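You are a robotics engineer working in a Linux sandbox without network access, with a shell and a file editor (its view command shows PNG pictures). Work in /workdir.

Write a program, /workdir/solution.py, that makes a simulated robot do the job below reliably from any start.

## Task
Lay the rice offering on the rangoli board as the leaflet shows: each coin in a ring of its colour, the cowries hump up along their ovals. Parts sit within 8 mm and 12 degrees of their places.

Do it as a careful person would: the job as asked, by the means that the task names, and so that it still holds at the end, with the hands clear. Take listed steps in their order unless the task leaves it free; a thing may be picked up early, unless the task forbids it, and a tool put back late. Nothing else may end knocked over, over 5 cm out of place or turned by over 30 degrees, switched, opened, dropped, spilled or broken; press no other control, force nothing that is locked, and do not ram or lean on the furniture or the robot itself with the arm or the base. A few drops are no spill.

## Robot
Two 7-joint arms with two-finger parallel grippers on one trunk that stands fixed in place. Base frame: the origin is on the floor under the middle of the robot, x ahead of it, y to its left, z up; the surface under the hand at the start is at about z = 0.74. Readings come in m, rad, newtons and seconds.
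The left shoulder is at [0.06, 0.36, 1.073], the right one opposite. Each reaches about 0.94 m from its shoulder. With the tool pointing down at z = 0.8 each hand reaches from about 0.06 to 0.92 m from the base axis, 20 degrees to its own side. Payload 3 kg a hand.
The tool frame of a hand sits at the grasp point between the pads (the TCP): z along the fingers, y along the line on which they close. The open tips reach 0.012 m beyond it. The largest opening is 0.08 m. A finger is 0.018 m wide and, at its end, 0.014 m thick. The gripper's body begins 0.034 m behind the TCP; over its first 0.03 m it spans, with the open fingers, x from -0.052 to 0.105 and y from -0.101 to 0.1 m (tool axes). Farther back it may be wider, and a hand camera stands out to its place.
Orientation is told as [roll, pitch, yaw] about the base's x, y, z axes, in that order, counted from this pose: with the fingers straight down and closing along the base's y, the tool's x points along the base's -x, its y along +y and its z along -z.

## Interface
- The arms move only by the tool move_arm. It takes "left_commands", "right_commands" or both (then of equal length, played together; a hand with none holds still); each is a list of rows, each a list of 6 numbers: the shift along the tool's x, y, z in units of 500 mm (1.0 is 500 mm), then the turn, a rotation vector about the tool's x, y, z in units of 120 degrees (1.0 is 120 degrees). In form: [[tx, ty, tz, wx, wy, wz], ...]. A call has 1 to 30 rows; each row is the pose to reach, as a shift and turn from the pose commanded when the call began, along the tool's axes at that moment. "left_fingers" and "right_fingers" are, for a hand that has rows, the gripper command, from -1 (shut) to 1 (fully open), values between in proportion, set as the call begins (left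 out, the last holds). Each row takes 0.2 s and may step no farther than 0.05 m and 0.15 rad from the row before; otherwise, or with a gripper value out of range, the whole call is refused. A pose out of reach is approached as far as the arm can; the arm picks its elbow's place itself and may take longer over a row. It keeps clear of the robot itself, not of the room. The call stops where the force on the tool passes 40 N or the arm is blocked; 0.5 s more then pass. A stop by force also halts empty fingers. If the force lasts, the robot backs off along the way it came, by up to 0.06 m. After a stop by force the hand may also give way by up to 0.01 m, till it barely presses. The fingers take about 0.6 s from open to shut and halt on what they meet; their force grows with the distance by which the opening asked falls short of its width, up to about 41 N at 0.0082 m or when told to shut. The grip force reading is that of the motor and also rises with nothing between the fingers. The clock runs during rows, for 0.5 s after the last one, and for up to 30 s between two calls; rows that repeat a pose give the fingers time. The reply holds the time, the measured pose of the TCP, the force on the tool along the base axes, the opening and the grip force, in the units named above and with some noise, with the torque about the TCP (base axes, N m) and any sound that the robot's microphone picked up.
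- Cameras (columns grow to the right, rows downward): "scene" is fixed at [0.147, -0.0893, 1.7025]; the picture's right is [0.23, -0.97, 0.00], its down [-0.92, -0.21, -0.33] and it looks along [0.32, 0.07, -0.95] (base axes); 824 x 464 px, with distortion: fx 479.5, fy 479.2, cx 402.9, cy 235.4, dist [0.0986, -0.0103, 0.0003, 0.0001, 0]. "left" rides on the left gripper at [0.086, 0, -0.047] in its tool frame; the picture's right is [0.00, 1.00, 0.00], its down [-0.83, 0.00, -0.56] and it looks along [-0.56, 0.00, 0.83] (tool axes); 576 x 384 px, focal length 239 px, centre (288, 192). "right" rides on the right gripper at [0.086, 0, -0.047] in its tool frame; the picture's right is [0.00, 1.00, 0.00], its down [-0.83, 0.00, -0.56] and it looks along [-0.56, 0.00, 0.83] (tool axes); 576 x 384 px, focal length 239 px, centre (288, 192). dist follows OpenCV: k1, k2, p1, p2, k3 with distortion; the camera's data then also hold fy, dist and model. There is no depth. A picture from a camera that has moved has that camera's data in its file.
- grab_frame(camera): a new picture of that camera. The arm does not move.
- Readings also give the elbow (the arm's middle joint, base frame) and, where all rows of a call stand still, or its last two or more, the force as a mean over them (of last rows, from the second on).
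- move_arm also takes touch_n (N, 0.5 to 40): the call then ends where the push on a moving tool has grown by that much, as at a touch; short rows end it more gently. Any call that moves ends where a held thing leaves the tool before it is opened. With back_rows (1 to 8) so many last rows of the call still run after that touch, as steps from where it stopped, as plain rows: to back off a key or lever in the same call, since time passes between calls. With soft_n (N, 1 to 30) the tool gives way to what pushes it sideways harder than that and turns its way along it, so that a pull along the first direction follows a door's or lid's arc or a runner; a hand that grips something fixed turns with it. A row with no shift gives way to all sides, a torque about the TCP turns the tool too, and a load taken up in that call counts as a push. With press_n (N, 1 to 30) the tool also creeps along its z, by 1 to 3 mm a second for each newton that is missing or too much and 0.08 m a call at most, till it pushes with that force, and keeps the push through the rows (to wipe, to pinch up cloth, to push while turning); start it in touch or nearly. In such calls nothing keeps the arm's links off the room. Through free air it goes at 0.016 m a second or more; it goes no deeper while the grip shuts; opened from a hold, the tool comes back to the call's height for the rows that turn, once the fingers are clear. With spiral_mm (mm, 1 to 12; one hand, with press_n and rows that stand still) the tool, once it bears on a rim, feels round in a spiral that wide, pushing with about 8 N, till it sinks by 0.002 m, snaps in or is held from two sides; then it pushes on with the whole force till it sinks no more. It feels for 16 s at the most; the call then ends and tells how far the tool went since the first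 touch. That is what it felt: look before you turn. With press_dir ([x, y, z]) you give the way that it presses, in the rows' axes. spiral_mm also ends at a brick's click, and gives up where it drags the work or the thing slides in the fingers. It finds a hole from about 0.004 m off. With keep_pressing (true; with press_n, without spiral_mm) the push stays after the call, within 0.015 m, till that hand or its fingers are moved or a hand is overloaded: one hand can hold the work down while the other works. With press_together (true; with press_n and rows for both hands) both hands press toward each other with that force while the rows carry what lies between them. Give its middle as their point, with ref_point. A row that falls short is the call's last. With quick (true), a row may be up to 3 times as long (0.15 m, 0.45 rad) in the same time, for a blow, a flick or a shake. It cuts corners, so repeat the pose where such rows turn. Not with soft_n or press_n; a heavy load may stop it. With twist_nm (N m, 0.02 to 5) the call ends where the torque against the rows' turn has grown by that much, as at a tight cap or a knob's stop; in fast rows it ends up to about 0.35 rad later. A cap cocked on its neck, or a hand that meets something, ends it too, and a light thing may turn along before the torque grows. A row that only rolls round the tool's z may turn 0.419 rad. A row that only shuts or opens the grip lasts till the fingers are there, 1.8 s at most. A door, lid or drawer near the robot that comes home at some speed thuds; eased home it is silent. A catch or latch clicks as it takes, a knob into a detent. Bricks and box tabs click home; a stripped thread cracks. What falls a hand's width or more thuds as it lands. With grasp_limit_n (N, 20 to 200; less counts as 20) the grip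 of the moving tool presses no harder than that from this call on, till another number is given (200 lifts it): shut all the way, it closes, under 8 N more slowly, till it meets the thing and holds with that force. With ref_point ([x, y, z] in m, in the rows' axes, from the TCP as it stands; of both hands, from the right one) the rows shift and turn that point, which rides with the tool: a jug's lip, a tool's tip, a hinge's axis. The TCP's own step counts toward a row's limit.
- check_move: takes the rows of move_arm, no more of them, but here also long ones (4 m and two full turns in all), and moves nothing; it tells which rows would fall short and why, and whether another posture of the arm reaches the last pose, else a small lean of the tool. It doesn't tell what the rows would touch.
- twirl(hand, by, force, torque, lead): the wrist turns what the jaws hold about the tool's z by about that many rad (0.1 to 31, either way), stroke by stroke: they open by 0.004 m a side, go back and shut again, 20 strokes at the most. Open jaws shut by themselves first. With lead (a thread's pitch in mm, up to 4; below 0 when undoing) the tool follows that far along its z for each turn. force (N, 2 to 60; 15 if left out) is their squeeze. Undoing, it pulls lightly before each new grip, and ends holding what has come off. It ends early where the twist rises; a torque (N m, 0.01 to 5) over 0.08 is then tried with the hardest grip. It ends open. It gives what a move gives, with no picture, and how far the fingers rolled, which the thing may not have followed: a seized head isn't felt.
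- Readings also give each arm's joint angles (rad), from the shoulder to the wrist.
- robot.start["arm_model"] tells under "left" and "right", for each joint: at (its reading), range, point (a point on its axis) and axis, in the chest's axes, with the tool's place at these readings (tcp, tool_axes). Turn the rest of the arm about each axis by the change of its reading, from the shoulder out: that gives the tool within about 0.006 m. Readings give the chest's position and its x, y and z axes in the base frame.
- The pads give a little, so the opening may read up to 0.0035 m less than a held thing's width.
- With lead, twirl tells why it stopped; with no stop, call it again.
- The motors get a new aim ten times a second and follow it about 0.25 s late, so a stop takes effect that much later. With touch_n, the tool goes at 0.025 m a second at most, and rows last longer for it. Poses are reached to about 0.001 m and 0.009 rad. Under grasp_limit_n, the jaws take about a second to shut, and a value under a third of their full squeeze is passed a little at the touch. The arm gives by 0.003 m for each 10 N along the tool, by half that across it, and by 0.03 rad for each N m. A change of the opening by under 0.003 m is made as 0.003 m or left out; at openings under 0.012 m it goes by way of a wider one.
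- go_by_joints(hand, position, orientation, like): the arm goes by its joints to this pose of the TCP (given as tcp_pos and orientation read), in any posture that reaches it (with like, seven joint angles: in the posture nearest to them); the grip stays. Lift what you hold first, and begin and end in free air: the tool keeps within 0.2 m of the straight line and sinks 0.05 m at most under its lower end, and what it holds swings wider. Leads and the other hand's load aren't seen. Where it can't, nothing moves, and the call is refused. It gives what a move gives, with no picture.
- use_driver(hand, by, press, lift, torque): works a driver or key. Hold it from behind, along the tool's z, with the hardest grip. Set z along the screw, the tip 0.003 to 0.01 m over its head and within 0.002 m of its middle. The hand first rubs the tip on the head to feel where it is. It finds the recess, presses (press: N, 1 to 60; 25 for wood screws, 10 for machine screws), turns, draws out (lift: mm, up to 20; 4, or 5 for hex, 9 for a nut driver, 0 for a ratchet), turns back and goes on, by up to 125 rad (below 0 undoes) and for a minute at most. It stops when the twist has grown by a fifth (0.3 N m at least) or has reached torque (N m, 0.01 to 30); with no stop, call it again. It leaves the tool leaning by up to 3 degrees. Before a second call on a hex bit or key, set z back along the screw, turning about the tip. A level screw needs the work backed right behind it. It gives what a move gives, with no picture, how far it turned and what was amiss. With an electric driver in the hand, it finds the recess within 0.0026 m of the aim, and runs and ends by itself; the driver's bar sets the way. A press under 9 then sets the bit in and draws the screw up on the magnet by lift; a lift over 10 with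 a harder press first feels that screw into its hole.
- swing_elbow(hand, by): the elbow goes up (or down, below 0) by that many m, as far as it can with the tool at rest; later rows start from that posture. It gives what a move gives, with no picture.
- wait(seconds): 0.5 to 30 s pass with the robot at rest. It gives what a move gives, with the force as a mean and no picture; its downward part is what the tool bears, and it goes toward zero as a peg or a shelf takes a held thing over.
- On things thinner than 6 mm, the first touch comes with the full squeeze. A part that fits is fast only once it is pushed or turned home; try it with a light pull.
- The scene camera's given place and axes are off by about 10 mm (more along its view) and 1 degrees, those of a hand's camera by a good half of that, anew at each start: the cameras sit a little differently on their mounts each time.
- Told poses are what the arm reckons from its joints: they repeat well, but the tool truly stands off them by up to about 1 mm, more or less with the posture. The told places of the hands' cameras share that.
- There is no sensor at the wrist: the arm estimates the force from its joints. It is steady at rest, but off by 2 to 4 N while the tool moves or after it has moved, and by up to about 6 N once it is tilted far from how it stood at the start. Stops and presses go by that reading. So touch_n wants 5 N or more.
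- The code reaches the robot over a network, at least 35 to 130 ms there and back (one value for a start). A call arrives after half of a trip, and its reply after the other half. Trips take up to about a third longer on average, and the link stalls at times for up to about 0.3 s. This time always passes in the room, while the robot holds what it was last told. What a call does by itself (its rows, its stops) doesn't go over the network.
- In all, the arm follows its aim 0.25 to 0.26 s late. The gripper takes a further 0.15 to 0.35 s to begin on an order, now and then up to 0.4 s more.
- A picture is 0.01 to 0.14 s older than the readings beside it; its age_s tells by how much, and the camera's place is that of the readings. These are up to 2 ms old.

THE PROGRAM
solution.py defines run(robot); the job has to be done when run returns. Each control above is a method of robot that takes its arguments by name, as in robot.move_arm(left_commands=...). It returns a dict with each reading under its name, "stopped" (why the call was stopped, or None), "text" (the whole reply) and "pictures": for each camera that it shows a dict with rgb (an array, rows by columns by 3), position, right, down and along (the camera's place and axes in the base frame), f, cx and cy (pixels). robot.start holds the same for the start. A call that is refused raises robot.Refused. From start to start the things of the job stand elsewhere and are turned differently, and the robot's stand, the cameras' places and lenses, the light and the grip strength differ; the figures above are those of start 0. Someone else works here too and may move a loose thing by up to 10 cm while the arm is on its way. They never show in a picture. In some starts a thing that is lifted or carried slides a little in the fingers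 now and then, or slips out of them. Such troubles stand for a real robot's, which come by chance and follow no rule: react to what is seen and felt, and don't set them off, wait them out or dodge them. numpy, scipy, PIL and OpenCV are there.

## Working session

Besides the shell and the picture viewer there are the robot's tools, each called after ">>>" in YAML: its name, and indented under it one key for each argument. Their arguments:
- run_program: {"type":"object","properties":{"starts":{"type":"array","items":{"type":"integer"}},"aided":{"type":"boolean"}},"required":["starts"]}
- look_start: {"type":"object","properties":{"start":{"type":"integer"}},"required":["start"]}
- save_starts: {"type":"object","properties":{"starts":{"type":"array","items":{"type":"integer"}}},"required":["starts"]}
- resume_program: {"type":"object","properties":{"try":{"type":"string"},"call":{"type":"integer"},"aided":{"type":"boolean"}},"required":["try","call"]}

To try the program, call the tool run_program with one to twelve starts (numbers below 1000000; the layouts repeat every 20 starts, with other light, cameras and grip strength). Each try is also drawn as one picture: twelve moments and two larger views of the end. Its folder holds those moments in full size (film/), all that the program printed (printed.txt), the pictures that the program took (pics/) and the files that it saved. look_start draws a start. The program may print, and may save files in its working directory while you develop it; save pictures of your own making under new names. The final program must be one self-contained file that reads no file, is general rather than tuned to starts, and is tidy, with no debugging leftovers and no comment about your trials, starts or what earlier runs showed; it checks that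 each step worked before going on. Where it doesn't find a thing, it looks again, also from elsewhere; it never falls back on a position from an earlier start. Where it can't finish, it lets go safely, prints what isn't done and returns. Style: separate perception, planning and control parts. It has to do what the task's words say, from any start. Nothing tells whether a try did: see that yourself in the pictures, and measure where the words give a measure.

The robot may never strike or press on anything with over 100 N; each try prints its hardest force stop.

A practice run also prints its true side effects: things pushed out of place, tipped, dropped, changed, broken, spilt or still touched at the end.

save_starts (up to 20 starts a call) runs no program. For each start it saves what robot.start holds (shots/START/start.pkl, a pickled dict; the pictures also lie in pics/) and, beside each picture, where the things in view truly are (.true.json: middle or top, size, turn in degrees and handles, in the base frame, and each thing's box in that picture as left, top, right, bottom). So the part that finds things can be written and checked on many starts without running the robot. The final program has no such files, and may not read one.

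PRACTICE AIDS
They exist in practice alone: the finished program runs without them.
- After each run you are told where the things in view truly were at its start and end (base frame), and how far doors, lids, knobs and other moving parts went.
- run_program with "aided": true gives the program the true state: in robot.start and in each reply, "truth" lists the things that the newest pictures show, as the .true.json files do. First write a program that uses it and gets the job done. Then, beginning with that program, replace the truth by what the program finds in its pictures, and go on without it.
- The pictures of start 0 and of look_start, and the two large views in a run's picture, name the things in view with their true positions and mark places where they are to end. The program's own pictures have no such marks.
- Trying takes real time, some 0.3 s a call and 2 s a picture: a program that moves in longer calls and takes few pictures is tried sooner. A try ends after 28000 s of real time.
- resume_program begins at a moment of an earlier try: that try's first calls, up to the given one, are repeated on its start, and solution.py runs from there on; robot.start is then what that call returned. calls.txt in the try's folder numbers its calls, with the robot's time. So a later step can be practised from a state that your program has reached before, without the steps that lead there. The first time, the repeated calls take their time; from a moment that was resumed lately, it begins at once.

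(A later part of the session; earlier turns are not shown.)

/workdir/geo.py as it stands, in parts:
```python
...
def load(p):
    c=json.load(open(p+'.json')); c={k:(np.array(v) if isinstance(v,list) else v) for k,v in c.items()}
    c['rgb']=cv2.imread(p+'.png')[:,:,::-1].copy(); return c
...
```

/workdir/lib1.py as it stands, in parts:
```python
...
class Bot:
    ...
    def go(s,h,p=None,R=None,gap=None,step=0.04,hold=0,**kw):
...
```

>>> run_program:
  starts: [40,41,43,44,48,49,52,53,55,59]
  aided: true

```text
start 40: the program ran to its end; ended at 526 s after 402 calls; force stops 7, the hardest at 119 N; side effects: offer leaf on the floor; picture: runs/017_start40/film.png
truly, at the start (base frame, m): painted rangoli board middle [0.559, -0.031, 0.75], turned -90.0 degrees; large gold coin middle [0.451, 0.263, 0.755], turned -91.0 degrees; large gold coin middle [0.555, 0.261, 0.755], turned -91.0 degrees; large silver coin middle [0.607, 0.26, 0.755], turned -91.0 degrees; large silver coin middle [0.503, 0.262, 0.755], turned -91.0 degrees; large money cowrie middle [0.45, 0.192, 0.753], turned -91.0 degrees; large money cowrie middle [0.502, 0.19, 0.753], turned 89.0 degrees; large money cowrie middle [0.554, 0.189, 0.753], turned -91.0 degrees; large money cowrie middle [0.606, 0.187, 0.753], turned 89.0 degrees; double jasmine blossom middle [0.43, -0.302, 0.753], turned -87.0 degrees; double jasmine blossom middle [0.432, -0.35, 0.753], turned -87.0 degrees; oblong brass stool middle [0.575, -0.289, 0.76], turned -87.0 degrees; narrow betel leaf middle [0.503, -0.292, 0.754], turned -87.0 degrees; heaped rice cup middle [0.427, -0.248, 0.759], turned -87.0 degrees; leaf and flower tray middle [0.508, -0.292, 0.748], turned -87.0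 degrees; coin and shell tray middle [0.528, 0.226, 0.747], turned -91.0 degrees
truly, at the end (base frame, m): painted rangoli board middle [0.559, -0.029, 0.75], turned -90.0 degrees; large gold coin middle [0.461, 0.12, 0.741], turned -91.0 degrees; large gold coin middle [0.653, 0.062, 0.761], turned -91.0 degrees; large silver coin middle [0.653, -0.125, 0.761], turned -91.0 degrees; large silver coin middle [0.466, -0.124, 0.761], turned -91.0 degrees; large money cowrie middle [0.459, -0.031, 0.769], turned 90.0 degrees; large money cowrie middle [0.558, 0.068, 0.769], turned 180.0 degrees; large money cowrie middle [0.559, -0.131, 0.769], turned -180.0 degrees; large money cowrie middle [0.658, -0.031, 0.769], turned 90.0 degrees; double jasmine blossom middle [0.449, -0.169, 0.748], turned -175.0 degrees; double jasmine blossom middle [0.561, -0.07, 0.798], turned -83.0 degrees; oblong brass stool middle [0.561, -0.031, 0.775], turned -90.0 degrees; narrow betel leaf middle [0.179, -0.279, 0.002], turned 99.0 degrees; heaped rice cup middle [0.559, -0.029, 0.804], turned -82.0 degrees; leaf and flower tray middle [0.457, -0.287, 0.748], turned -81.0 degrees; coin and shell tray middle [0.528, 0.226, 0.747], turned -91.0 degrees
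526.2

start 41: the program ran to its end; ended at 425 s after 336 calls; force stops 2, the hardest at 40 N; side effects: none; picture: runs/017_start41/film.png
truly, at the start (base frame, m): painted rangoli board middle [0.541, -0.025, 0.75], turned -99.0 degrees; large gold coin middle [0.453, 0.268, 0.755], turned -90.0 degrees; large gold coin middle [0.557, 0.269, 0.755], turned -90.0 degrees; large silver coin middle [0.609, 0.269, 0.755], turned -90.0 degrees; large silver coin middle [0.505, 0.268, 0.755], turned -90.0 degrees; large money cowrie middle [0.454, 0.196, 0.753], turned -90.0 degrees; large money cowrie middle [0.506, 0.196, 0.753], turned 90.0 degrees; large money cowrie middle [0.558, 0.197, 0.753], turned -90.0 degrees; large money cowrie middle [0.61, 0.197, 0.753], turned 90.0 degrees; double jasmine blossom middle [0.417, -0.306, 0.753], turned -90.0 degrees; double jasmine blossom middle [0.417, -0.354, 0.753], turned -90.0 degrees; oblong brass stool middle [0.563, -0.299, 0.76], turned -90.0 degrees; narrow betel leaf middle [0.491, -0.299, 0.754], turned -90.0 degrees; heaped rice cup middle [0.417, -0.252, 0.759], turned -90.0 degrees; leaf and flower tray middle [0.495, -0.299, 0.748], turned -90.0 degrees; coin and shell tray middle [0.532, 0.233, 0.747], turned -90.0 degrees
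truly, at the end (base frame, m): painted rangoli board middle [0.541, -0.024, 0.75], turned -100.0 degrees; large gold coin middle [0.464, 0.083, 0.761], turned -99.0 degrees; large gold coin middle [0.649, 0.053, 0.761], turned -99.0 degrees; large silver coin middle [0.619, -0.133, 0.761], turned -99.0 degrees; large silver coin middle [0.481, 0.138, 0.749], turned -97.0 degrees; large money cowrie middle [0.443, -0.01, 0.769], turned -98.0 degrees; large money cowrie middle [0.556, 0.073, 0.769], turned 171.0 degrees; large money cowrie middle [0.569, 0.131, 0.747], turned 55.0 degrees; large money cowrie middle [0.639, -0.041, 0.769], turned 81.0 degrees; double jasmine blossom middle [0.534, -0.062, 0.798], turned -99.0 degrees; double jasmine blossom middle [0.546, 0.012, 0.798], turned -98.0 degrees; oblong brass stool middle [0.541, -0.025, 0.775], turned -99.0 degrees; narrow betel leaf middle [0.338, -0.222, 0.742], turned -88.0 degrees; heaped rice cup middle [0.539, -0.024, 0.804], turned -98.0 degrees; leaf and flower tray middle [0.493, -0.298, 0.748], turned -89.0 degrees; coin and shell tray middle [0.532, 0.233, 0.747], turned -90.0 degrees
424.6

start 43: the program ran to its end; ended at 506 s after 412 calls; force stops 2, the hardest at 44 N; side effects: none; picture: runs/017_start43/film.png
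truly, at the start (base frame, m): painted rangoli board middle [0.502, 0.069, 0.75], turned -95.0 degrees; large gold coin middle [0.387, 0.366, 0.755], turned -90.0 degrees; large gold coin middle [0.491, 0.366, 0.755], turned -90.0 degrees; large silver coin middle [0.543, 0.366, 0.755], turned -90.0 degrees; large silver coin middle [0.439, 0.366, 0.755], turned -90.0 degrees; large money cowrie middle [0.387, 0.295, 0.753], turned -90.0 degrees; large money cowrie middle [0.439, 0.294, 0.753], turned 90.0 degrees; large money cowrie middle [0.491, 0.295, 0.753], turned -90.0 degrees; large money cowrie middle [0.543, 0.294, 0.753], turned 90.0 degrees; double jasmine blossom middle [0.378, -0.187, 0.753], turned -95.0 degrees; double jasmine blossom middle [0.373, -0.234, 0.753], turned -95.0 degrees; oblong brass stool middle [0.524, -0.195, 0.76], turned -95.0 degrees; narrow betel leaf middle [0.452, -0.188, 0.754], turned -95.0 degrees; heaped rice cup middle [0.383, -0.133, 0.759], turned -95.0 degrees; coin and shell tray middle [0.465, 0.33, 0.747], turned -90.0 degrees; leaf and flower tray middle [0.456, -0.188, 0.748], turned -95.0 degrees
truly, at the end (base frame, m): painted rangoli board middle [0.502, 0.068, 0.75], turned -94.0 degrees; large gold coin middle [0.419, 0.163, 0.767], turned -92.0 degrees; large silver coin middle [0.573, 0.113, 0.769], turned -94.0 degrees; large silver coin middle [0.401, -0.016, 0.761], turned -99.0 degrees; large money cowrie middle [0.51, 0.169, 0.775], turned -4.0 degrees; large money cowrie middle [0.403, 0.079, 0.768], turned 85.0 degrees; large money cowrie middle [0.491, -0.026, 0.769], turned -4.0 degrees; large money cowrie middle [0.602, 0.061, 0.769], turned 85.0 degrees; double jasmine blossom middle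 [0.497, 0.031, 0.799], turned -98.0 degrees; double jasmine blossom middle [0.504, 0.107, 0.807], turned -96.0 degrees; oblong brass stool middle [0.5, 0.081, 0.779], turned -93.0 degrees; narrow betel leaf middle [0.502, 0.054, 0.789], turned -103.0 degrees; heaped rice cup middle [0.501, 0.07, 0.81], turned -87.0 degrees; coin and shell tray middle [0.485, 0.179, 0.768], turned -94.0 degrees; leaf and flower tray middle [0.456, -0.188, 0.748], turned -96.0 degrees
505.5

start 44: the program ran to its end; ended at 459 s after 413 calls; force stops 4, the hardest at 95 N; side effects: none; picture: runs/017_start44/film.png
truly, at the start (base frame, m): painted rangoli board middle [0.536, 0.019, 0.75], turned -86.0 degrees; large gold coin middle [0.412, 0.312, 0.755], turned -90.0 degrees; large gold coin middle [0.516, 0.312, 0.755], turned -90.0 degrees; large silver coin middle [0.568, 0.312, 0.755], turned -90.0 degrees; large silver coin middle [0.464, 0.312, 0.755], turned -90.0 degrees; large money cowrie middle [0.412, 0.241, 0.753], turned -90.0 degrees; large money cowrie middle [0.464, 0.24, 0.753], turned 90.0 degrees; large money cowrie middle [0.516, 0.24, 0.753], turned -90.0 degrees; large money cowrie middle [0.568, 0.239, 0.753], turned 90.0 degrees; double jasmine blossom middle [0.458, -0.27, 0.753], turned -85.0 degrees; double jasmine blossom middle [0.462, -0.318, 0.753], turned -85.0 degrees; oblong brass stool middle [0.603, -0.251, 0.76], turned -85.0 degrees; narrow betel leaf middle [0.531, -0.258, 0.754], turned -85.0 degrees; heaped rice cup middle [0.453, -0.216, 0.759], turned -85.0 degrees; coin and shell tray middle [0.49, 0.276, 0.747], turned -90.0 degrees; leaf and flower tray middle [0.535, -0.257, 0.748], turned -85.0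 degrees
truly, at the end (base frame, m): painted rangoli board middle [0.535, 0.017, 0.75], turned -86.0 degrees; large gold coin middle [0.578, 0.209, 0.746], turned -96.0 degrees; large silver coin middle [0.638, -0.067, 0.761], turned -86.0 degrees; large silver coin middle [0.449, -0.08, 0.761], turned -86.0 degrees; large money cowrie middle [0.437, 0.012, 0.769], turned -86.0 degrees; large money cowrie middle [0.496, 0.176, 0.754], turned 90.0 degrees; large money cowrie middle [0.543, -0.08, 0.769], turned 4.0 degrees; large money cowrie middle [0.587, 0.221, 0.756], turned 76.0 degrees; double jasmine blossom middle [0.534, 0.056, 0.799], turned -81.0 degrees; double jasmine blossom middle [0.509, -0.177, 0.757], turned -73.0 degrees; oblong brass stool middle [0.537, 0.018, 0.775], turned -87.0 degrees; narrow betel leaf middle [0.537, 0.014, 0.787], turned -86.0 degrees; heaped rice cup middle [0.537, 0.019, 0.806], turned -81.0 degrees; coin and shell tray middle [0.489, 0.274, 0.747], turned -91.0 degrees; leaf and flower tray middle [0.535, -0.257, 0.748], turned -85.0 degrees
459.0

start 48: the program ran to its end; ended at 515 s after 423 calls; force stops 1, the hardest at 40 N; side effects: none; picture: runs/017_start48/film.png
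truly, at the start (base frame, m): painted rangoli board middle [0.646, 0.025, 0.75], turned -86.0 degrees; large gold coin middle [0.532, 0.307, 0.755], turned -84.0 degrees; large gold coin middle [0.635, 0.318, 0.755], turned -84.0 degrees; large silver coin middle [0.687, 0.323, 0.755], turned -84.0 degrees; large silver coin middle [0.583, 0.312, 0.755], turned -84.0 degrees; large money cowrie middle [0.539, 0.236, 0.753], turned -84.0 degrees; large money cowrie middle [0.591, 0.24, 0.753], turned 96.0 degrees; large money cowrie middle [0.642, 0.246, 0.753], turned -84.0 degrees; large money cowrie middle [0.694, 0.251, 0.753], turned 96.0 degrees; double jasmine blossom middle [0.531, -0.276, 0.753], turned -79.0 degrees; double jasmine blossom middle [0.541, -0.324, 0.753], turned -79.0 degrees; oblong brass stool middle [0.673, -0.242, 0.76], turned -79.0 degrees; narrow betel leaf middle [0.603, -0.256, 0.754], turned -79.0 degrees; heaped rice cup middle [0.521, -0.223, 0.759], turned -79.0 degrees; leaf and flower tray middle [0.607, -0.256, 0.748], turned -79.0 degrees; coin and shell tray middle [0.613, 0.279, 0.747], turned -84.0 degrees
truly, at the end (base frame, m): painted rangoli board middle [0.646, 0.026, 0.75], turned -86.0 degrees; large gold coin middle [0.519, 0.224, 0.746], turned -88.0 degrees; large gold coin middle [0.733, 0.124, 0.761], turned -80.0 degrees; large silver coin middle [0.746, -0.062, 0.761], turned -82.0 degrees; large silver coin middle [0.56, -0.076, 0.761], turned -81.0 degrees; large money cowrie middle [0.547, 0.017, 0.769], turned -86.0 degrees; large money cowrie middle [0.639, 0.124, 0.769], turned -175.0 degrees; large money cowrie middle [0.651, -0.075, 0.769], turned 5.0 degrees; large money cowrie middle [0.706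, 0.199, 0.756], turned 95.0 degrees; double jasmine blossom middle [0.644, 0.063, 0.799], turned -75.0 degrees; double jasmine blossom middle [0.56, -0.258, 0.753], turned -77.0 degrees; oblong brass stool middle [0.643, 0.024, 0.775], turned -86.0 degrees; narrow betel leaf middle [0.645, 0.02, 0.787], turned -85.0 degrees; heaped rice cup middle [0.644, 0.024, 0.806], turned -75.0 degrees; coin and shell tray middle [0.616, 0.287, 0.747], turned -87.0 degrees; leaf and flower tray middle [0.606, -0.256, 0.748], turned -79.0 degrees
515.0

start 49: the program ran to its end; ended at 377 s after 300 calls; force stops 0; side effects: none; picture: runs/017_start49/film.png
truly, at the start (base frame, m): painted rangoli board middle [0.492, -0.021, 0.75], turned -88.0 degrees; large gold coin middle [0.404, 0.254, 0.755], turned -75.0 degrees; large gold coin middle [0.505, 0.281, 0.755], turned -75.0 degrees; large silver coin middle [0.555, 0.294, 0.755], turned -75.0 degrees; large silver coin middle [0.455, 0.268, 0.755], turned -75.0 degrees; large money cowrie middle [0.423, 0.185, 0.753], turned -75.0 degrees; large money cowrie middle [0.473, 0.198, 0.753], turned 105.0 degrees; large money cowrie middle [0.523, 0.212, 0.753], turned -75.0 degrees; large money cowrie middle [0.574, 0.224, 0.753], turned 105.0 degrees; double jasmine blossom middle [0.395, -0.313, 0.753], turned -90.0 degrees; double jasmine blossom middle [0.395, -0.361, 0.753], turned -90.0 degrees; oblong brass stool middle [0.541, -0.307, 0.76], turned -90.0 degrees; narrow betel leaf middle [0.469, -0.307, 0.754], turned -90.0 degrees; heaped rice cup middle [0.395, -0.259, 0.759], turned -90.0 degrees; coin and shell tray middle [0.489, 0.239, 0.747], turned -75.0 degrees; leaf and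 flower tray middle [0.473, -0.307, 0.748], turned -90.0 degrees
truly, at the end (base frame, m): painted rangoli board middle [0.492, -0.02, 0.75], turned -88.0 degrees; large gold coin middle [0.396, 0.07, 0.761], turned -74.0 degrees; large gold coin middle [0.583, 0.077, 0.761], turned -73.0 degrees; large silver coin middle [0.589, -0.109, 0.761], turned -73.0 degrees; large silver coin middle [0.403, -0.117, 0.761], turned -74.0 degrees; large money cowrie middle [0.393, -0.024, 0.769], turned -88.0 degrees; large money cowrie middle [0.497, 0.127, 0.747], turned -131.0 degrees; large money cowrie middle [0.499, -0.119, 0.769], turned 1.0 degrees; large money cowrie middle [0.592, -0.016, 0.769], turned 92.0 degrees; double jasmine blossom middle [0.494, -0.059, 0.775], turned -89.0 degrees; double jasmine blossom middle [0.508, 0.075, 0.77], turned 49.0 degrees; oblong brass stool middle [0.521, -0.166, 0.766], turned -144.0 degrees; narrow betel leaf middle [0.493, -0.026, 0.762], turned -88.0 degrees; heaped rice cup middle [0.492, 0.012, 0.779], turned -90.0 degrees; leaf and flower tray middle [0.473, -0.307, 0.748], turned -90.0 degrees; coin and shell tray middle [0.489, 0.239, 0.747], turned -75.0 degrees
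377.3

start 52: the program ran to its end; ended at 465 s after 370 calls; force stops 0; side effects: none; picture: runs/017_start52/film.png
truly, at the start (base frame, m): painted rangoli board middle [0.493, -0.076, 0.75], turned -94.0 degrees; large gold coin middle [0.387, 0.216, 0.755], turned -90.0 degrees; large gold coin middle [0.491, 0.216, 0.755], turned -90.0 degrees; large silver coin middle [0.543, 0.216, 0.755], turned -90.0 degrees; large silver coin middle [0.439, 0.216, 0.755], turned -90.0 degrees; large money cowrie middle [0.387, 0.144, 0.753], turned -90.0 degrees; large money cowrie middle [0.439, 0.144, 0.753], turned 90.0 degrees; large money cowrie middle [0.491, 0.144, 0.753], turned -90.0 degrees; large money cowrie middle [0.543, 0.144, 0.753], turned 90.0 degrees; double jasmine blossom middle [0.414, -0.373, 0.753], turned -79.0 degrees; double jasmine blossom middle [0.423, -0.42, 0.753], turned -79.0 degrees; oblong brass stool middle [0.556, -0.34, 0.76], turned -79.0 degrees; narrow betel leaf middle [0.486, -0.353, 0.754], turned -79.0 degrees; heaped rice cup middle [0.404, -0.32, 0.759], turned -79.0 degrees; rice offering leaflet middle [0.763, -0.093, 0.873], turned -94.0 degrees; leaf and flower tray middle [0.49, -0.353, 0.748], turned -79.0 degrees
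truly, at the end (base frame, m): painted rangoli board middle [0.494, -0.074, 0.75], turned -94.0 degrees; large gold coin middle [0.408, 0.025, 0.761], turned -94.0 degrees; large gold coin middle [0.594, 0.014, 0.761], turned -94.0 degrees; large silver coin middle [0.582, -0.174, 0.761], turned -94.0 degrees; large silver coin middle [0.395, -0.162, 0.761], turned -94.0 degrees; large money cowrie middle [0.394, -0.069, 0.769], turned -94.0 degrees; large money cowrie middle [0.442, 0.079, 0.747], turned -17.0 degrees; large money cowrie middle [0.505, 0.061, 0.749], turned -39.0 degrees; large money cowrie middle [0.594, -0.081, 0.769], turned 86.0 degrees; double jasmine blossom middle [0.496, -0.038, 0.799], turned -84.0 degrees; double jasmine blossom middle [0.491, -0.113, 0.799], turned -83.0 degrees; oblong brass stool middle [0.494, -0.074, 0.775], turned 86.0 degrees; narrow betel leaf middle [0.492, -0.082, 0.787], turned -95.0 degrees; heaped rice cup middle [0.411, -0.23, 0.726], turned 162.0 degrees; leaf and flower tray middle [0.49, -0.353, 0.748], turned -79.0 degrees; coin and shell tray middle [0.465, 0.18, 0.747], turned -90.0 degrees
464.6

start 53: the program ran to its end; ended at 481 s after 382 calls; force stops 0; side effects: none; picture: runs/017_start53/film.png
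truly, at the start (base frame, m): painted rangoli board middle [0.584, -0.019, 0.75], turned -97.0 degrees; large gold coin middle [0.494, 0.265, 0.755], turned -87.0 degrees; large gold coin middle [0.598, 0.271, 0.755], turned -87.0 degrees; large silver coin middle [0.65, 0.273, 0.755], turned -87.0 degrees; large silver coin middle [0.546, 0.268, 0.755], turned -87.0 degrees; large money cowrie middle [0.498, 0.194, 0.753], turned -87.0 degrees; large money cowrie middle [0.55, 0.196, 0.753], turned 93.0 degrees; large money cowrie middle [0.602, 0.199, 0.753], turned -87.0 degrees; large money cowrie middle [0.654, 0.201, 0.753], turned 93.0 degrees; double jasmine blossom middle [0.48, -0.326, 0.753], turned -80.0 degrees; double jasmine blossom middle [0.489, -0.373, 0.753], turned -80.0 degrees; oblong brass stool middle [0.623, -0.294, 0.76], turned -80.0 degrees; narrow betel leaf middle [0.552, -0.307, 0.754], turned -80.0 degrees; heaped rice cup middle [0.471, -0.273, 0.759], turned -80.0 degrees; leaf and flower tray middle [0.556, -0.306, 0.748], turned -80.0 degrees; coin and shell tray middle [0.574, 0.233, 0.747], turned -87.0 degrees
truly, at the end (base frame, m): painted rangoli board middle [0.584, -0.02, 0.75], turned -97.0 degrees; large gold coin middle [0.509, 0.085, 0.761], turned -93.0 degrees; large gold coin middle [0.689, 0.062, 0.761], turned -94.0 degrees; large silver coin middle [0.666, -0.124, 0.761], turned -94.0 degrees; large silver coin middle [0.479, -0.101, 0.761], turned -94.0 degrees; large money cowrie middle [0.597, 0.08, 0.769], turned -6.0 degrees; large money cowrie middle [0.485, -0.005, 0.769], turned 82.0 degrees; large money cowrie middle [0.572, -0.117, 0.769], turned -7.0 degrees; large money cowrie middle [0.683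, -0.031, 0.769], turned 82.0 degrees; double jasmine blossom middle [0.589, 0.019, 0.799], turned -87.0 degrees; double jasmine blossom middle [0.58, -0.057, 0.799], turned -88.0 degrees; oblong brass stool middle [0.584, -0.018, 0.775], turned 83.0 degrees; narrow betel leaf middle [0.583, -0.024, 0.787], turned -97.0 degrees; heaped rice cup middle [0.584, -0.019, 0.806], turned -87.0 degrees; leaf and flower tray middle [0.556, -0.306, 0.748], turned -80.0 degrees; coin and shell tray middle [0.574, 0.233, 0.747], turned -87.0 degrees
480.5

start 55: the program ran to its end; ended at 537 s after 428 calls; force stops 1, the hardest at 40 N; side effects: none; picture: runs/017_start55/film.png
truly, at the start (base frame, m): painted rangoli board middle [0.535, -0.08, 0.75], turned -96.0 degrees; large gold coin middle [0.411, 0.217, 0.755], turned -93.0 degrees; large gold coin middle [0.514, 0.212, 0.755], turned -93.0 degrees; large silver coin middle [0.566, 0.21, 0.755], turned -93.0 degrees; large silver coin middle [0.463, 0.215, 0.755], turned -93.0 degrees; large money cowrie middle [0.407, 0.146, 0.753], turned -93.0 degrees; large money cowrie middle [0.459, 0.142, 0.753], turned 87.0 degrees; large money cowrie middle [0.511, 0.141, 0.753], turned -93.0 degrees; large money cowrie middle [0.563, 0.138, 0.753], turned 87.0 degrees; double jasmine blossom middle [0.447, -0.342, 0.753], turned -98.0 degrees; double jasmine blossom middle [0.44, -0.389, 0.753], turned -98.0 degrees; oblong brass stool middle [0.593, -0.357, 0.76], turned -98.0 degrees; narrow betel leaf middle [0.521, -0.346, 0.754], turned -98.0 degrees; heaped rice cup middle [0.455, -0.288, 0.759], turned -98.0 degrees; leaf and flower tray middle [0.525, -0.347, 0.748], turned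 -98.0 degrees; coin and shell tray middle [0.487, 0.178, 0.747], turned -93.0 degrees
truly, at the end (base frame, m): painted rangoli board middle [0.536, -0.081, 0.75], turned -96.0 degrees; large gold coin middle [0.434, 0.136, 0.746], turned -94.0 degrees; large gold coin middle [0.639, 0.002, 0.761], turned -99.0 degrees; large silver coin middle [0.617, -0.183, 0.761], turned -99.0 degrees; large silver coin middle [0.433, -0.163, 0.761], turned -99.0 degrees; large money cowrie middle [0.385, 0.152, 0.753], turned -107.0 degrees; large money cowrie middle [0.543, 0.019, 0.769], turned -7.0 degrees; large money cowrie middle [0.524, -0.179, 0.769], turned 174.0 degrees; large money cowrie middle [0.634, -0.091, 0.769], turned 84.0 degrees; double jasmine blossom middle [0.532, -0.119, 0.799], turned -104.0 degrees; double jasmine blossom middle [0.54, -0.043, 0.799], turned -104.0 degrees; oblong brass stool middle [0.534, -0.08, 0.775], turned -96.0 degrees; narrow betel leaf middle [0.533, -0.085, 0.787], turned -96.0 degrees; heaped rice cup middle [0.533, -0.08, 0.806], turned -104.0 degrees; leaf and flower tray middle [0.525, -0.347, 0.748], turned -98.0 degrees; coin and shell tray middle [0.494, 0.177, 0.747], turned -92.0 degrees
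536.6

start 59: the program ran to its end; ended at 473 s after 366 calls; force stops 1, the hardest at 40 N; side effects: none; picture: runs/017_start59/film.png
truly, at the start (base frame, m): painted rangoli board middle [0.486, -0.111, 0.75], turned -91.0 degrees; large gold coin middle [0.371, 0.168, 0.755], turned -92.0 degrees; large gold coin middle [0.474, 0.164, 0.755], turned -92.0 degrees; large silver coin middle [0.526, 0.162, 0.755], turned -92.0 degrees; large silver coin middle [0.422, 0.166, 0.755], turned -92.0 degrees; large money cowrie middle [0.368, 0.096, 0.753], turned -92.0 degrees; large money cowrie middle [0.42, 0.093, 0.753], turned 88.0 degrees; large money cowrie middle [0.472, 0.092, 0.753], turned -92.0 degrees; large money cowrie middle [0.524, 0.089, 0.753], turned 88.0 degrees; double jasmine blossom middle [0.392, -0.369, 0.753], turned -103.0 degrees; double jasmine blossom middle [0.381, -0.416, 0.753], turned -103.0 degrees; oblong brass stool middle [0.536, -0.397, 0.76], turned -103.0 degrees; narrow betel leaf middle [0.466, -0.38, 0.754], turned -103.0 degrees; heaped rice cup middle [0.405, -0.317, 0.759], turned -103.0 degrees; leaf and flower tray middle [0.47, -0.381, 0.748], turned -103.0 degrees; rice offering leaflet middle [0.769, -0.112, 0.873], turned -88.0 degrees
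truly, at the end (base frame, m): painted rangoli board middle [0.485, -0.11, 0.75], turned -90.0 degrees; large gold coin middle [0.393, -0.016, 0.761], turned -93.0 degrees; large gold coin middle [0.505, 0.063, 0.746], turned 33.0 degrees; large silver coin middle [0.578, -0.206, 0.761], turned -93.0 degrees; large silver coin middle [0.391, -0.203, 0.761], turned -93.0 degrees; large money cowrie middle [0.386, -0.11, 0.769], turned -91.0 degrees; large money cowrie middle [0.487, -0.012, 0.769], turned 178.0 degrees; large money cowrie middle [0.49, -0.207, 0.768], turned 169.0 degrees; large money cowrie middle [0.586, -0.112, 0.769], turned 89.0 degrees; double jasmine blossom middle [0.484, -0.15, 0.799], turned -103.0 degrees; double jasmine blossom middle [0.486, -0.073, 0.799], turned -104.0 degrees; oblong brass stool middle [0.484, -0.11, 0.775], turned -91.0 degrees; narrow betel leaf middle [0.487, -0.116, 0.787], turned -90.0 degrees; heaped rice cup middle [0.485, -0.11, 0.806], turned -104.0 degrees; leaf and flower tray middle [0.47, -0.381, 0.748], turned -103.0 degrees; coin and shell tray middle [0.447, 0.128, 0.747], turned -92.0 degrees
473.3
```

```bash
cd /workdir; for s in 40 41 43 44 48 49 52 53 55 59; do echo "## $s"; awk '/^==/{n=$2} /DROP|SLIP|LOST|MOVED/{print n,$0}' runs/017_start$s/log.txt | sed -E 's/\[[-0-9. ]+\] //; s/ +/ /g; s/0\././g' | cut -c1-90; done | python3 -c "
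import sys,re
for l in sys.stdin:
    l=l.strip()
    if l.startswith('##'): print('\n'+l,end=' '); continue
    m=re.search(r'tilt (\d+) z \[([-.\d]+)',l); w=l.split()
    print(w[0][:4],w[1][:4],'t'+m.group(1),m.group(2),end=' | ')
"; echo; grep -A42 "== betel" runs/017_start40/log.txt | cut -c1-110 | head -42
```

```text
## 40 gold DROP t0 .74 | gold MISS t0 .74 | gold MISS t0 .74 | gold MISS t0 .74 | gold MISS t0 .74 | cowr DROP t0 .74 | cowr DROP t0 .74 | cowr DROP t0 .76 | bete DROP t15 .733 | bete MISS t13 .733 | bete LOST t17 .73 | bete MISS t2 -.005 | bete MISS t2 -.005 | cup MOVE t0 .745 | blos MOVE t0 .745 | blos MOVE t0 .745 | blos DROP t180 .74 | 
## 41 silv DROP t31 .739 | cowr DROP t122 .731 | cowr DROP t0 .74 | bete DROP t2 .735 | bete MISS t2 .735 | bete MISS t2 .735 | bete MISS t2 .735 | bete MISS t2 .735 | cup DROP t0 .76 | 
## 43 gold DROP t30 .742 | silv DROP t16 .745 | silv MISS t16 .745 | silv MISS t16 .745 | silv MISS t0 .745 | silv LOST t1 .768 | silv MOVE t1 .775 | silv DROP t0 .76 | silv MISS t0 .76 | cowr MOVE t1 .767 | cowr DROP t0 .74 | cowr MOVE t1 .767 | cowr DROP t0 .76 | cowr MOVE t1 .765 | cowr MOVE t1 .766 | stoo DROP t17 .739 | bete DROP t2 .735 | cup DROP t0 .76 | 
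## 44 gold DROP t23 .745 | gold MISS t23 .745 | gold MISS t23 .745 | gold MISS t19 .745 | gold MISS t19 .745 | gold DROP t0 .74 | gold MISS t0 .74 | gold MISS t0 .74 | gold MISS t0 .74 | gold MISS t0 .74 | cowr MOVE t0 .745 | cowr MISS t0 .745 | cowr MOVE t0 .745 | cowr DROP t15 .743 | cowr MISS t0 .748 | cowr MISS t0 .748 | cowr DROP t0 .76 | cowr DROP t34 .738 | blos DROP t32 .742 | 
## 48 gold DROP t0 .745 | gold MISS t0 .745 | gold MISS t0 .745 | gold MISS t0 .745 | gold MISS t0 .745 | silv MOVE t0 .754 | silv MOVE t0 .754 | cowr DROP t61 .738 | cowr MOVE t0 .745 | cowr DROP t0 .74 | cowr MOVE t0 .745 | cowr MOVE t0 .745 | cowr DROP t0 .74 | blos DROP t0 .745 | blos LOST t0 .745 | blos LOST t0 .745 | blos LOST t0 .745 | blos LOST t0 .745 | blos MOVE t0 .745 | 
## 49 gold DROP t0 .74 | silv DROP t0 .74 | cowr DROP t122 .731 | stoo DROP t4 .74 | stoo LOST t30 .739 | bete MOVE t0 .75 | 
## 52 gold DROP t0 .74 | cowr DROP t55 .735 | cowr DROP t0 .74 | cowr MISS t0 .74 | cowr MISS t0 .74 | cowr MISS t0 .74 | cowr MISS t0 .74 | stoo DROP t16 .739 | cup DROP t180 .711 | blos DROP t0 .74 | 
## 53 silv DROP t0 .74 | cowr DROP t8 .759 | cowr DROP t0 .76 | cowr MOVE t0 .745 | cowr MOVE t0 .745 | cowr DROP t0 .76 | stoo MISS t0 .745 | stoo LOST t0 .76 | 
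## 55 gold DROP t0 .745 | gold MISS t0 .745 | gold MISS t0 .745 | gold MISS t0 .745 | gold MISS t0 .745 | silv DROP t0 .76 | silv DROP t0 .74 | cowr DROP t0 .74 | cowr DROP t0 .76 | cowr DROP t17 .744 | cowr MOVE t0 .745 | cowr MISS t0 .745 | cowr MISS t0 .745 | cowr MISS t0 .745 | cowr MISS t0 .745 | cowr MISS t0 .745 | 
## 59 gold DROP t164 .743 | cowr MISS t0 .745 | cowr DROP t0 .74 | stoo DROP t0 .74 | bete DROP t21 .738 | bete MISS t19 .737 | bete LOST t0 .783 | 
== betel 344.4
   grip 0.0587 18.9
   up 0.0587 18.8
   DROP [ 0.359 -0.23   0.82 ] [0.36, -0.251, 0.745] yaw -87 tilt 15 z [0.733, 0.757]
== betel 362.4
   STOP [ 0.3591 -0.2301  0.7621]  the force on the tool changed by as much as 
   short 11.1
   STOP [ 0.3593 -0.2299  0.7619]  the force on the tool changed by as much as 
   short 19.9
   grip 0.0 5.2
   short 4.1
   up 0.0 5.3
   MISS/SLIP [ 0.358 -0.232  0.816] [0.336, -0.254, 0.744] yaw -85 tilt 13 z [0.733, 0.755]
== betel 382.5
   STOP [ 0.3346 -0.2334  0.7571]  the force on the tool changed by as much as 
   short 6.1
   STOP [ 0.3348 -0.2334  0.757 ]  the force on the tool changed by as much as 
   short 15.0
   STOP [ 0.333  -0.2332  0.7595]  the force on the tool passed its limit at 48
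   grip 0.032 1.5
   up 0.0313 0.0
   over 0.0313 0.1
   held [ 0.5605 -0.0151  0.822 ] [0.322, -0.256, 0.744] yaw -79 tilt 17 z [0.73, 0.758]
   LOST [ 0.56  -0.015  0.822] [0.322, -0.256, 0.744] yaw -79 tilt 17 z [0.73, 0.758]
== betel 406.9
   STOP [ 0.3198 -0.2351  0.7569]  the force on the tool changed by as much as 
   short 9.1
   STOP [ 0.3199 -0.2351  0.7569]  the force on the tool changed by as much as 
   short 18.0
   grip 0.0216 15.6
   up 0.0007 0.1
   MISS/SLIP [ 0.318 -0.237  0.82 ] [0.179, -0.279, 0.002] yaw 99 tilt 2 z [-0.005, 0.008]
== betel 431.7
   short 100.1
   short 132.9
   short 872.2
   short 873.7
   short 872.3
   grip 0.0 0.2
   short 99.2
   up 0.0 0.0
   MISS/SLIP [ 0.255 -0.258  0.873] [0.179, -0.279, 0.002] yaw 99 tilt 2 z [-0.005, 0.008]
```

```bash
cd /workdir && cat runs/017_start*/log.txt | grep "pre " | cut -c8-140 | tr '\n' '|'; echo; grep -h -o "rice offering leaflet[^}]*" -r shots/*/pics/*.true.json | sort -u | cut -c1-140 | head; python3 -c "
import pickle,glob
for d in sorted(glob.glob('runs/01[67]_*')):
    m=pickle.load(open(d+'/meta.pkl','rb'))
    L=[t for x in m for t in x['truth'] if 'leaflet' in t['name']]; B=[t for x in m for t in x['truth'] if 'board' in t['name']]
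    print(d[-8:],len(m),len(glob.glob(d+'/pics/*.png')),L[0]['centre'] if L else '',L[0]['size'] if L else '',L[0]['yaw'] if L else '',B[0]['centre'],B[0]['yaw'])
print(set(t['name'] for x in m for t in x['truth']))
"
```

```text
27.7>27.4|27.7>27.7|27.7>27.6|27.7>27.6|27.7>27.5|27.7>27.7|27.7>27.6|27.7>27.4|27.7>27.5|27.7>27.8|27.7>27.5|27.7>28.1 27.4>27.0 27.8>28.1 27.5>27.0 27.8>28.1 27.5>28.1 27.2>27.0 27.6>28.1 27.3>27.0 27.6>28.1 27.3>27.0 27.7>28.1 27.4>27.0 27.|27.7>27.3|27.7>27.3|27.7>27.3|27.7>27.3|27.7>27.8|27.7>28.3 27.3>27.1 27.6>29.3 27.2>27.1 27.5>29.3 27.2>27.1 27.5>27.1 27.8>28.3 27.4>27.1 27.7>27.1 28.0>27.1 28.2>27.1 28.2>28.3 27.|27.7>27.6|27.7>28.0 27.5>29.1 27.2>27.2 27.4>27.2 27.7>28.0 27.4>27.2 27.7>28.0 27.4>29.1 27.2>27.2 27.4>27.2 27.7>27.4|27.7>28.0 27.5>27.2 27.7>27.2 27.9>28.0 27.7>28.0 27.5>27.2 27.7>29.1 27.2>27.2 27.4>29.1 27.2>27.2 27.4>27.4|27.7>27.5|27.7>28.2 27.3>27.1 27.6>28.2 27.3>26.8 27.8>27.7|27.7>27.6|27.7>27.2 27.9>28.2 27.6>27.2 27.8>28.2 27.5>27.2 27.7>27.2 27.9>28.2 27.6>27.2 27.8>28.2 27.5>27.2 27.7>27.2 27.9>28.2 27.6>27.2 27.|
rice offering leaflet", "centre": [0.755, -0.034, 0.873], "size": [0.42, 0.193, 0.265], "yaw": -90.0, "tilt": 0, "foot_top_z": [0.74, 1.005]
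rice offering leaflet", "centre": [0.755, -0.034, 0.873], "size": [0.42, 0.193, 0.265], "yaw": -90.0, "tilt": 0, "foot_top_z": [0.74, 1.005]
rice offering leaflet", "centre": [0.755, -0.034, 0.873], "size": [0.42, 0.193, 0.265], "yaw": -90.0, "tilt": 0, "foot_top_z": [0.74, 1.005]
rice offering leaflet", "centre": [0.769, -0.011, 0.873], "size": [0.42, 0.193, 0.265], "yaw": -84.0, "tilt": 0, "foot_top_z": [0.74, 1.005]
rice offering leaflet", "centre": [0.769, -0.011, 0.873], "size": [0.42, 0.193, 0.265], "yaw": -84.0, "tilt": 0, "foot_top_z": [0.74, 1.005]
rice offering leaflet", "centre": [0.769, -0.011, 0.873], "size": [0.42, 0.193, 0.265], "yaw": -84.0, "tilt": 0, "foot_top_z": [0.74, 1.005]
rice offering leaflet", "centre": [0.769, -0.014, 0.873], "size": [0.42, 0.193, 0.265], "yaw": -93.0, "tilt": 0, "foot_top_z": [0.74, 1.005]
rice offering leaflet", "centre": [0.769, -0.014, 0.873], "size": [0.42, 0.193, 0.265], "yaw": -93.0, "tilt": 0, "foot_top_z": [0.74, 1.005]
rice offering leaflet", "centre": [0.769, -0.014, 0.873], "size": [0.42, 0.193, 0.265], "yaw": -93.0, "tilt": 0, "foot_top_z": [0.74, 1.005]
rice offering leaflet", "centre": [0.772, 0.009, 0.873], "size": [0.42, 0.193, 0.265], "yaw": -83.0, "tilt": 0, "foot_top_z": [0.74, 1.005],
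_start22 61 64 [0.755, -0.034, 0.873] [0.42, 0.193, 0.265] -89.0 [0.509, 0.001, 0.75] -89.0
6_start6 61 64 [0.936, 0.0, 0.873] [0.42, 0.193, 0.265] -99.0 [0.649, 0.007, 0.75] -90.0
_start40 94 97 [0.836, -0.018, 0.873] [0.42, 0.193, 0.265] -85.0 [0.559, -0.031, 0.75] -90.0
_start41 80 83 [0.831, -0.015, 0.873] [0.42, 0.193, 0.265] -90.0 [0.541, -0.025, 0.75] -99.0
_start43 95 98 [0.758, 0.061, 0.873] [0.42, 0.193, 0.265] -92.0 [0.502, 0.069, 0.75] -95.0
_start44 98 101 [0.813, 0.012, 0.873] [0.42, 0.193, 0.265] -81.0 [0.536, 0.019, 0.75] -86.0
_start48 94 97 [0.934, 0.044, 0.873] [0.42, 0.193, 0.265] -101.0 [0.646, 0.025, 0.75] -86.0
_start49 73 76 [0.772, 0.009, 0.873] [0.42, 0.193, 0.265] -83.0 [0.492, -0.021, 0.75] -88.0
_start52 83 86 [0.763, -0.093, 0.873] [0.42, 0.193, 0.265] -94.0 [0.493, -0.076, 0.75] -94.0
_start53 82 85 [0.88, -0.035, 0.873] [0.42, 0.193, 0.265] -98.0 [0.584, -0.019, 0.75] -97.0
_start55 98 101 [0.829, -0.04, 0.873] [0.42, 0.193, 0.265] -82.0 [0.535, -0.08, 0.75] -96.0
_start59 81 84 [0.769, -0.112, 0.873] [0.42, 0.193, 0.265] -88.0 [0.486, -0.111, 0.75] -91.0
{'large silver coin', 'heaped rice cup', 'coin and shell tray', 'painted rangoli board', 'large money cowrie', 'double jasmine blossom', 'rice offering leaflet', 'large gold coin', 'leaf and flower tray', 'narrow betel leaf', 'oblong brass stool'}
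```

```bash
cd /workdir && f(){ sed -E 's/ +/ /g; s/0\././g; s/the force on the tool changed by as much as/touch/' | cut -c1-100; }; grep -B1 -h "held thing" runs/01[67]_*/log.txt | f; echo 53; grep -A14 "== stool" runs/017_start53/log.txt | f | head -20; echo 49;  grep -A14 "== stool" runs/017_start49/log.txt | f | head -16; echo 48; grep -A9 "== blossom" runs/017_start48/log.txt | f | sed -n 6,22p; echo 55;  grep -A9 "== gold" runs/017_start55/log.txt | f | sed -n 6,22p
```

```text
 grip .0391 18.7
 STOP [ .5428 -.2057 .8302] stopped in row 5 (right hand): the held thing left the tool; the command
--
 MOVED A [ .432 -.35 .753] [.392, -.352, .753] yaw -81 tilt 0 z [.745, .76]
 STOP [ .3924 -.3511 .7583] the held thing left the tool; the commanded 
--
 grip .0046 16.3
 STOP [.5547 .2626 .7827] the held thing left the tool; the commanded p
--
 short 1.4
 STOP [.5662 .2336 .7753] the held thing left the tool; the commanded p
--
 grip .0257 18.9
 STOP [.5937 .2199 .7942] the held thing left the tool; the commanded p
--
 grip .0194 15.0
 STOP [.5851 .2195 .7919] the held thing left the tool; the commanded p
--
== blossom 356.3
 STOP [ .4226 -.4209 .7589] the held thing left the tool; the commanded 
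--
== blossom 434.1
 STOP [ .2942 -.245 .7539] the held thing left the tool; the commanded 
--
 grip .0557 18.7
 STOP [ .6219 -.294 .8202] the held thing left the tool; the commanded 
--
== blossom 373.4
 STOP [ .4896 -.3732 .7588] the held thing left the tool; the commanded 
--
 grip .0132 17.0
 STOP [.383 .152 .7886] the held thing left the tool; the commanded p
--
 grip .0128 17.1
 STOP [.3841 .1525 .7891] the held thing left the tool; the commanded p
--
 grip .0132 17.6
 STOP [.3836 .1531 .7885] the held thing left the tool; the commanded p
--
 grip .0132 16.6
 STOP [.3836 .1535 .7893] the held thing left the tool; the commanded p
--
 grip .0123 17.6
 STOP [.3845 .1525 .789 ] the held thing left the tool; the commanded p
--
== blossom 471.9
 STOP [ .4464 -.3405 .7586] the held thing left the tool; the commanded 
--
 grip .0168 18.5
 STOP [.5228 .0903 .786 ] the held thing left the tool; the commanded p
53
== stool 277.8
 grip .0557 18.7
 STOP [ .6219 -.294 .8202] the held thing left the tool; the commanded 
 up .0442 .1
 MISS/SLIP [ .622 -.294 .82 ] [.621, -.294, .76] yaw -80 tilt 0 z [.745, .775]
== stool 294.3
 grip .0557 19.4
 up .0557 19.5
 over .0557 18.7
 held [ .5844 -.0194 .8197] [.584, -.019, .794] yaw 83 tilt 1 z [.779, .81]
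 LOST [ .584 -.019 .82 ] [.584, -.019, .775] yaw 83 tilt 0 z [.76, .79]
== stool 315.4
 grip .0557 18.4
 up .0557 18.6
 over .0557 18.5
 held [ .5839 -.0192 .8195] [.584, -.019, .806] yaw 83 tilt 0 z [.791, .821]
 PUT du -1.0 dw -.1 dyaw 0 [.584, -.018, .775] yaw 83 tilt 0 z [.76, .79]
== betel 333.7
 grip .0585 18.0
 up .0585 18.3
49
== stool 24.8
 grip .0557 19.6
 up .0557 19.7
 DROP [ .526 -.231 .82 ] [.526, -.241, .758] yaw -90 tilt 4 z [.74, .776]
== stool 258.9
 grip .0557 18.6
 up .0557 18.7
 short 153.1
 over .0557 18.6
 held [ .5136 -.1726 .8197] [.514, -.173, .809] yaw -145 tilt 4 z [.791, .828]
 short 47.8
 LOST [ .514 -.173 .82 ] [.521, -.166, .766] yaw -144 tilt 30 z [.739, .793]
== stool 28.9
 TIPPED [.521, -.166, .766] yaw -144 tilt 30 z [.739, .793]
== betel 283.9
 MOVED A [ .469 -.307 .754] [.462, -.305, .754] yaw -100 tilt 0 z [.75, .759]
48
== blossom 363.5
 STOP [ .5603 -.2585 .7706] touch 
 short 12.2
 pre 27.7>27.8
 grip .0249 .0
 up .0249 .1
 over .0249 .0
 held [ .6496 -.0134 .8265] [.562, -.259, .753] yaw -79 tilt 0 z [.745, .76]
 LOST [ .65 -.013 .826] [.562, -.259, .753] yaw -79 tilt 0 z [.745, .76]
== blossom 384.8
 STOP [ .5616 -.2585 .7701] touch 
 short 11.6
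 pre 27.7>27.5
 grip .0246 .0
 up .0246 .0
 over .0246 .1
 held [ .6485 -.0135 .8251] [.562, -.259, .753] yaw -79 tilt 0 z [.745, .76]
55
 PUT du .2 dw 1.2 dyaw -3 [.639, .003, .761] yaw -99 tilt 0 z [.76, .763]
== gold 52.7
 grip .0308 18.0
 up .0308 17.7
 DROP [.428 .137 .8 ] [.429, .137, .746] yaw -94 tilt 0 z [.745, .748]
== gold 68.2
 STOP [.4293 .1368 .7654] touch w
 short 11.4
 grip .0 13.5
 up .0 13.4
 MISS/SLIP [.428 .138 .8 ] [.429, .137, .746] yaw -94 tilt 0 z [.745, .748]
== gold 82.4
 STOP [.4288 .1369 .7653] touch w
 short 11.3
 grip .0 18.9
 up .0 19.3
 MISS/SLIP [.428 .138 .8 ] [.429, .137, .746] yaw -94 tilt 0 z [.745, .748]
```

```bash
cd /workdir && f(){ sed -E 's/ +/ /g; s/0\././g; s/the force on the tool changed by as much as/touch/' | cut -c1-100; }; for s in 40 44 48 49 53 55; do echo $s; awk '/^==/{n=$2} /MOVED/{print n,$0}' runs/017_start$s/log.txt | f; done; echo; grep -h -B4 "passed its limit" runs/017_start44/log.txt | f | head -24
```

```text
40
cup MOVED A [ .427 -.248 .759] [.379, -.252, .759] yaw -82 tilt 0 z [.745, .774]
blossom MOVED A [ .432 -.35 .753] [.392, -.352, .753] yaw -81 tilt 0 z [.745, .76]
blossom MOVED A [ .43 -.302 .753] [.386, -.304, .753] yaw -82 tilt 0 z [.745, .76]
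44
cowrie MOVED A [.568 .239 .753] [.564, .234, .753] yaw 87 tilt 0 z [.745, .762]
cowrie MOVED B [.564 .235 .753] [.582, .26, .753] yaw 89 tilt 0 z [.745, .762]
48
silver MOVED A [.687 .323 .755] [.69, .326, .755] yaw -86 tilt 0 z [.754, .757]
silver MOVED A [.583 .312 .755] [.586, .317, .755] yaw -85 tilt 0 z [.754, .757]
cowrie MOVED A [.642 .246 .753] [.644, .251, .753] yaw -86 tilt 0 z [.745, .762]
cowrie MOVED A [.591 .24 .753] [.592, .245, .753] yaw 93 tilt 0 z [.745, .762]
cowrie MOVED A [.539 .236 .753] [.542, .244, .753] yaw -83 tilt 0 z [.745, .762]
blossom MOVED A [ .531 -.276 .753] [.535, -.28, .753] yaw -79 tilt 0 z [.745, .76]
49
betel MOVED A [ .469 -.307 .754] [.462, -.305, .754] yaw -100 tilt 0 z [.75, .759]
53
cowrie MOVED B [.55 .196 .753] [.498, .194, .753] yaw -87 tilt 0 z [.745, .762]
cowrie MOVED A [.498 .194 .753] [.612, .189, .753] yaw 92 tilt 0 z [.745, .762]
55
cowrie MOVED A [.407 .146 .753] [.384, .152, .753] yaw -115 tilt 0 z [.745, .762]

 grip .0307 18.5
 up .0307 18.3
 DROP [.427 .173 .8 ] [.428, .174, .741] yaw -90 tilt 0 z [.74, .743]
== gold 11.5
 STOP [.4277 .1726 .773 ] the force on the tool passed its limit at 94 
--
 grip .0 .1
 up .0 .1
 MISS/SLIP [.428 .174 .8 ] [.428, .174, .741] yaw -90 tilt 0 z [.74, .743]
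== gold 123.1
 STOP [.4283 .1737 .7725] the force on the tool passed its limit at 95 
--
 grip .0 15.6
 up .0 14.9
 MISS/SLIP [.428 .174 .8 ] [.428, .174, .741] yaw -90 tilt 0 z [.74, .743]
== gold 136.7
 STOP [.4287 .1737 .773 ] the force on the tool passed its limit at 46 
--
 grip .0 5.0
 up .0 5.3
 MISS/SLIP [.429 .175 .8 ] [.428, .174, .741] yaw -90 tilt 0 z [.74, .743]
== gold 149.5
 STOP [.4291 .1718 .7727] the force on the tool passed its limit at 62 
```

```bash
cd /workdir
cat > t.py <<'E'
def run(robot):
    b=Bot(robot); b.v=False; h='right'; rng=np.random.default_rng(1); f=open('log.txt','w')
    for la,lb in ((20,20),(200,20),(20,200),(200,200)):
        o=[]
        for n in range(14):
            a=rng.uniform(0.031,0.040)
            g1=b.go(h,gap=a,grasp_limit_n=la,hold=2)[h+'_finger_gap']
            g0=b.go(h,gap=0.0276,grasp_limit_n=lb,hold=2)[h+'_finger_gap']
            s='%.1f>%.1f>%.1f'%(a*1e3,g1*1e3,g0*1e3)
            if n%7==6: s+='>>%.1f'%(b.go(h,gap=g0-0.0027,hold=3)[h+'_finger_gap']*1e3)
            o.append(s)
        print(la,lb,*o,file=f)
E
cat lib1.py t.py > solution.py; grep -h -A1 "pre " runs/01[67]_*/log.txt | awk '/pre/{p=$NF} /grip/{printf "%s %s %s | ",p,$2,$3}'
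```

```text
[0.0273] 0.0246 1.4 | [0.0277] 0.025 0.7 | 0.0281] 0.0255 1.8 | [0.0273] 0.0246 0.7 | 27.7>27.4 0.0248 1.3 | 27.7>27.7 0.0252 0.4 | 27.7>27.6 0.025 1.4 | 27.7>27.6 0.025 1.3 | 27.7>27.5 0.0249 0.6 | 27.7>27.7 0.0251 0.6 | 27.7>27.6 0.0247 1.1 | 27.7>27.4 0.0247 1.2 | 27.7>27.5 0.0252 1.0 | 27.7>27.8 0.0249 0.0 | 27.7>27.5 0.0246 0.0 | 27.8>28.1 0.0249 0.0 | 27.7>27.3 0.0244 0.0 | 27.7>27.3 0.0249 1.4 | 27.7>27.3 0.0252 2.6 | 27.7>27.3 0.0252 1.8 | 27.7>27.8 0.0252 1.2 | 27.8>29.3 0.0264 0.9 | 27.7>27.6 0.0247 2.0 | 27.7>27.4 0.0249 0.9 | 27.4>27.4 0.0249 1.2 | 27.7>27.5 0.0249 1.1 | 27.8>27.7 0.0253 1.4 | 27.7>27.6 0.0252 1.3 | 27.8>28.2 0.0256 1.5 | 
```

>>> run_program:
  starts: [6]
  aided: true

```text
start 6: the program ran to its end; ended at 180 s after 120 calls; force stops 0; side effects: none; picture: runs/018_start6/film.png
truly, at the start (base frame, m): painted rangoli board middle [0.649, 0.007, 0.75], turned -90.0 degrees; large gold coin middle [0.53, 0.299, 0.755], turned -80.0 degrees; large gold coin middle [0.633, 0.317, 0.755], turned -80.0 degrees; large silver coin middle [0.684, 0.326, 0.755], turned -80.0 degrees; large silver coin middle [0.582, 0.308, 0.755], turned -80.0 degrees; large money cowrie middle [0.543, 0.228, 0.753], turned -80.0 degrees; large money cowrie middle [0.594, 0.237, 0.753], turned 100.0 degrees; large money cowrie middle [0.645, 0.246, 0.753], turned -80.0 degrees; large money cowrie middle [0.697, 0.255, 0.753], turned 100.0 degrees; double jasmine blossom middle [0.55, -0.259, 0.753], turned -84.0 degrees; double jasmine blossom middle [0.555, -0.307, 0.753], turned -84.0 degrees; oblong brass stool middle [0.694, -0.237, 0.76], turned -84.0 degrees; narrow betel leaf middle [0.622, -0.245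, 0.754], turned -84.0 degrees; heaped rice cup middle [0.544, -0.206, 0.759], turned -84.0 degrees; leaf and flower tray middle [0.627, -0.245, 0.748], turned -84.0 degrees; coin and shell tray middle [0.613, 0.277, 0.747], turned -80.0 degrees
truly, at the end (base frame, m): painted rangoli board middle [0.649, 0.007, 0.75], turned -90.0 degrees; large gold coin middle [0.53, 0.299, 0.755], turned -80.0 degrees; large gold coin middle [0.633, 0.317, 0.755], turned -80.0 degrees; large silver coin middle [0.684, 0.326, 0.755], turned -80.0 degrees; large silver coin middle [0.582, 0.308, 0.755], turned -80.0 degrees; large money cowrie middle [0.543, 0.228, 0.753], turned -80.0 degrees; large money cowrie middle [0.594, 0.237, 0.753], turned 100.0 degrees; large money cowrie middle [0.645, 0.246, 0.753], turned -80.0 degrees; large money cowrie middle [0.697, 0.255, 0.753], turned 100.0 degrees; double jasmine blossom middle [0.55, -0.259, 0.753], turned -84.0 degrees; double jasmine blossom middle [0.555, -0.307, 0.753], turned -84.0 degrees; oblong brass stool middle [0.694, -0.237, 0.76], turned -84.0 degrees; narrow betel leaf middle [0.622, -0.245, 0.754], turned -84.0 degrees; heaped rice cup middle [0.544, -0.206, 0.759], turned -84.0 degrees; leaf and flower tray middle [0.627, -0.245, 0.748], turned -84.0 degrees; coin and shell tray middle [0.613, 0.277, 0.747], turned -80.0 degrees
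```

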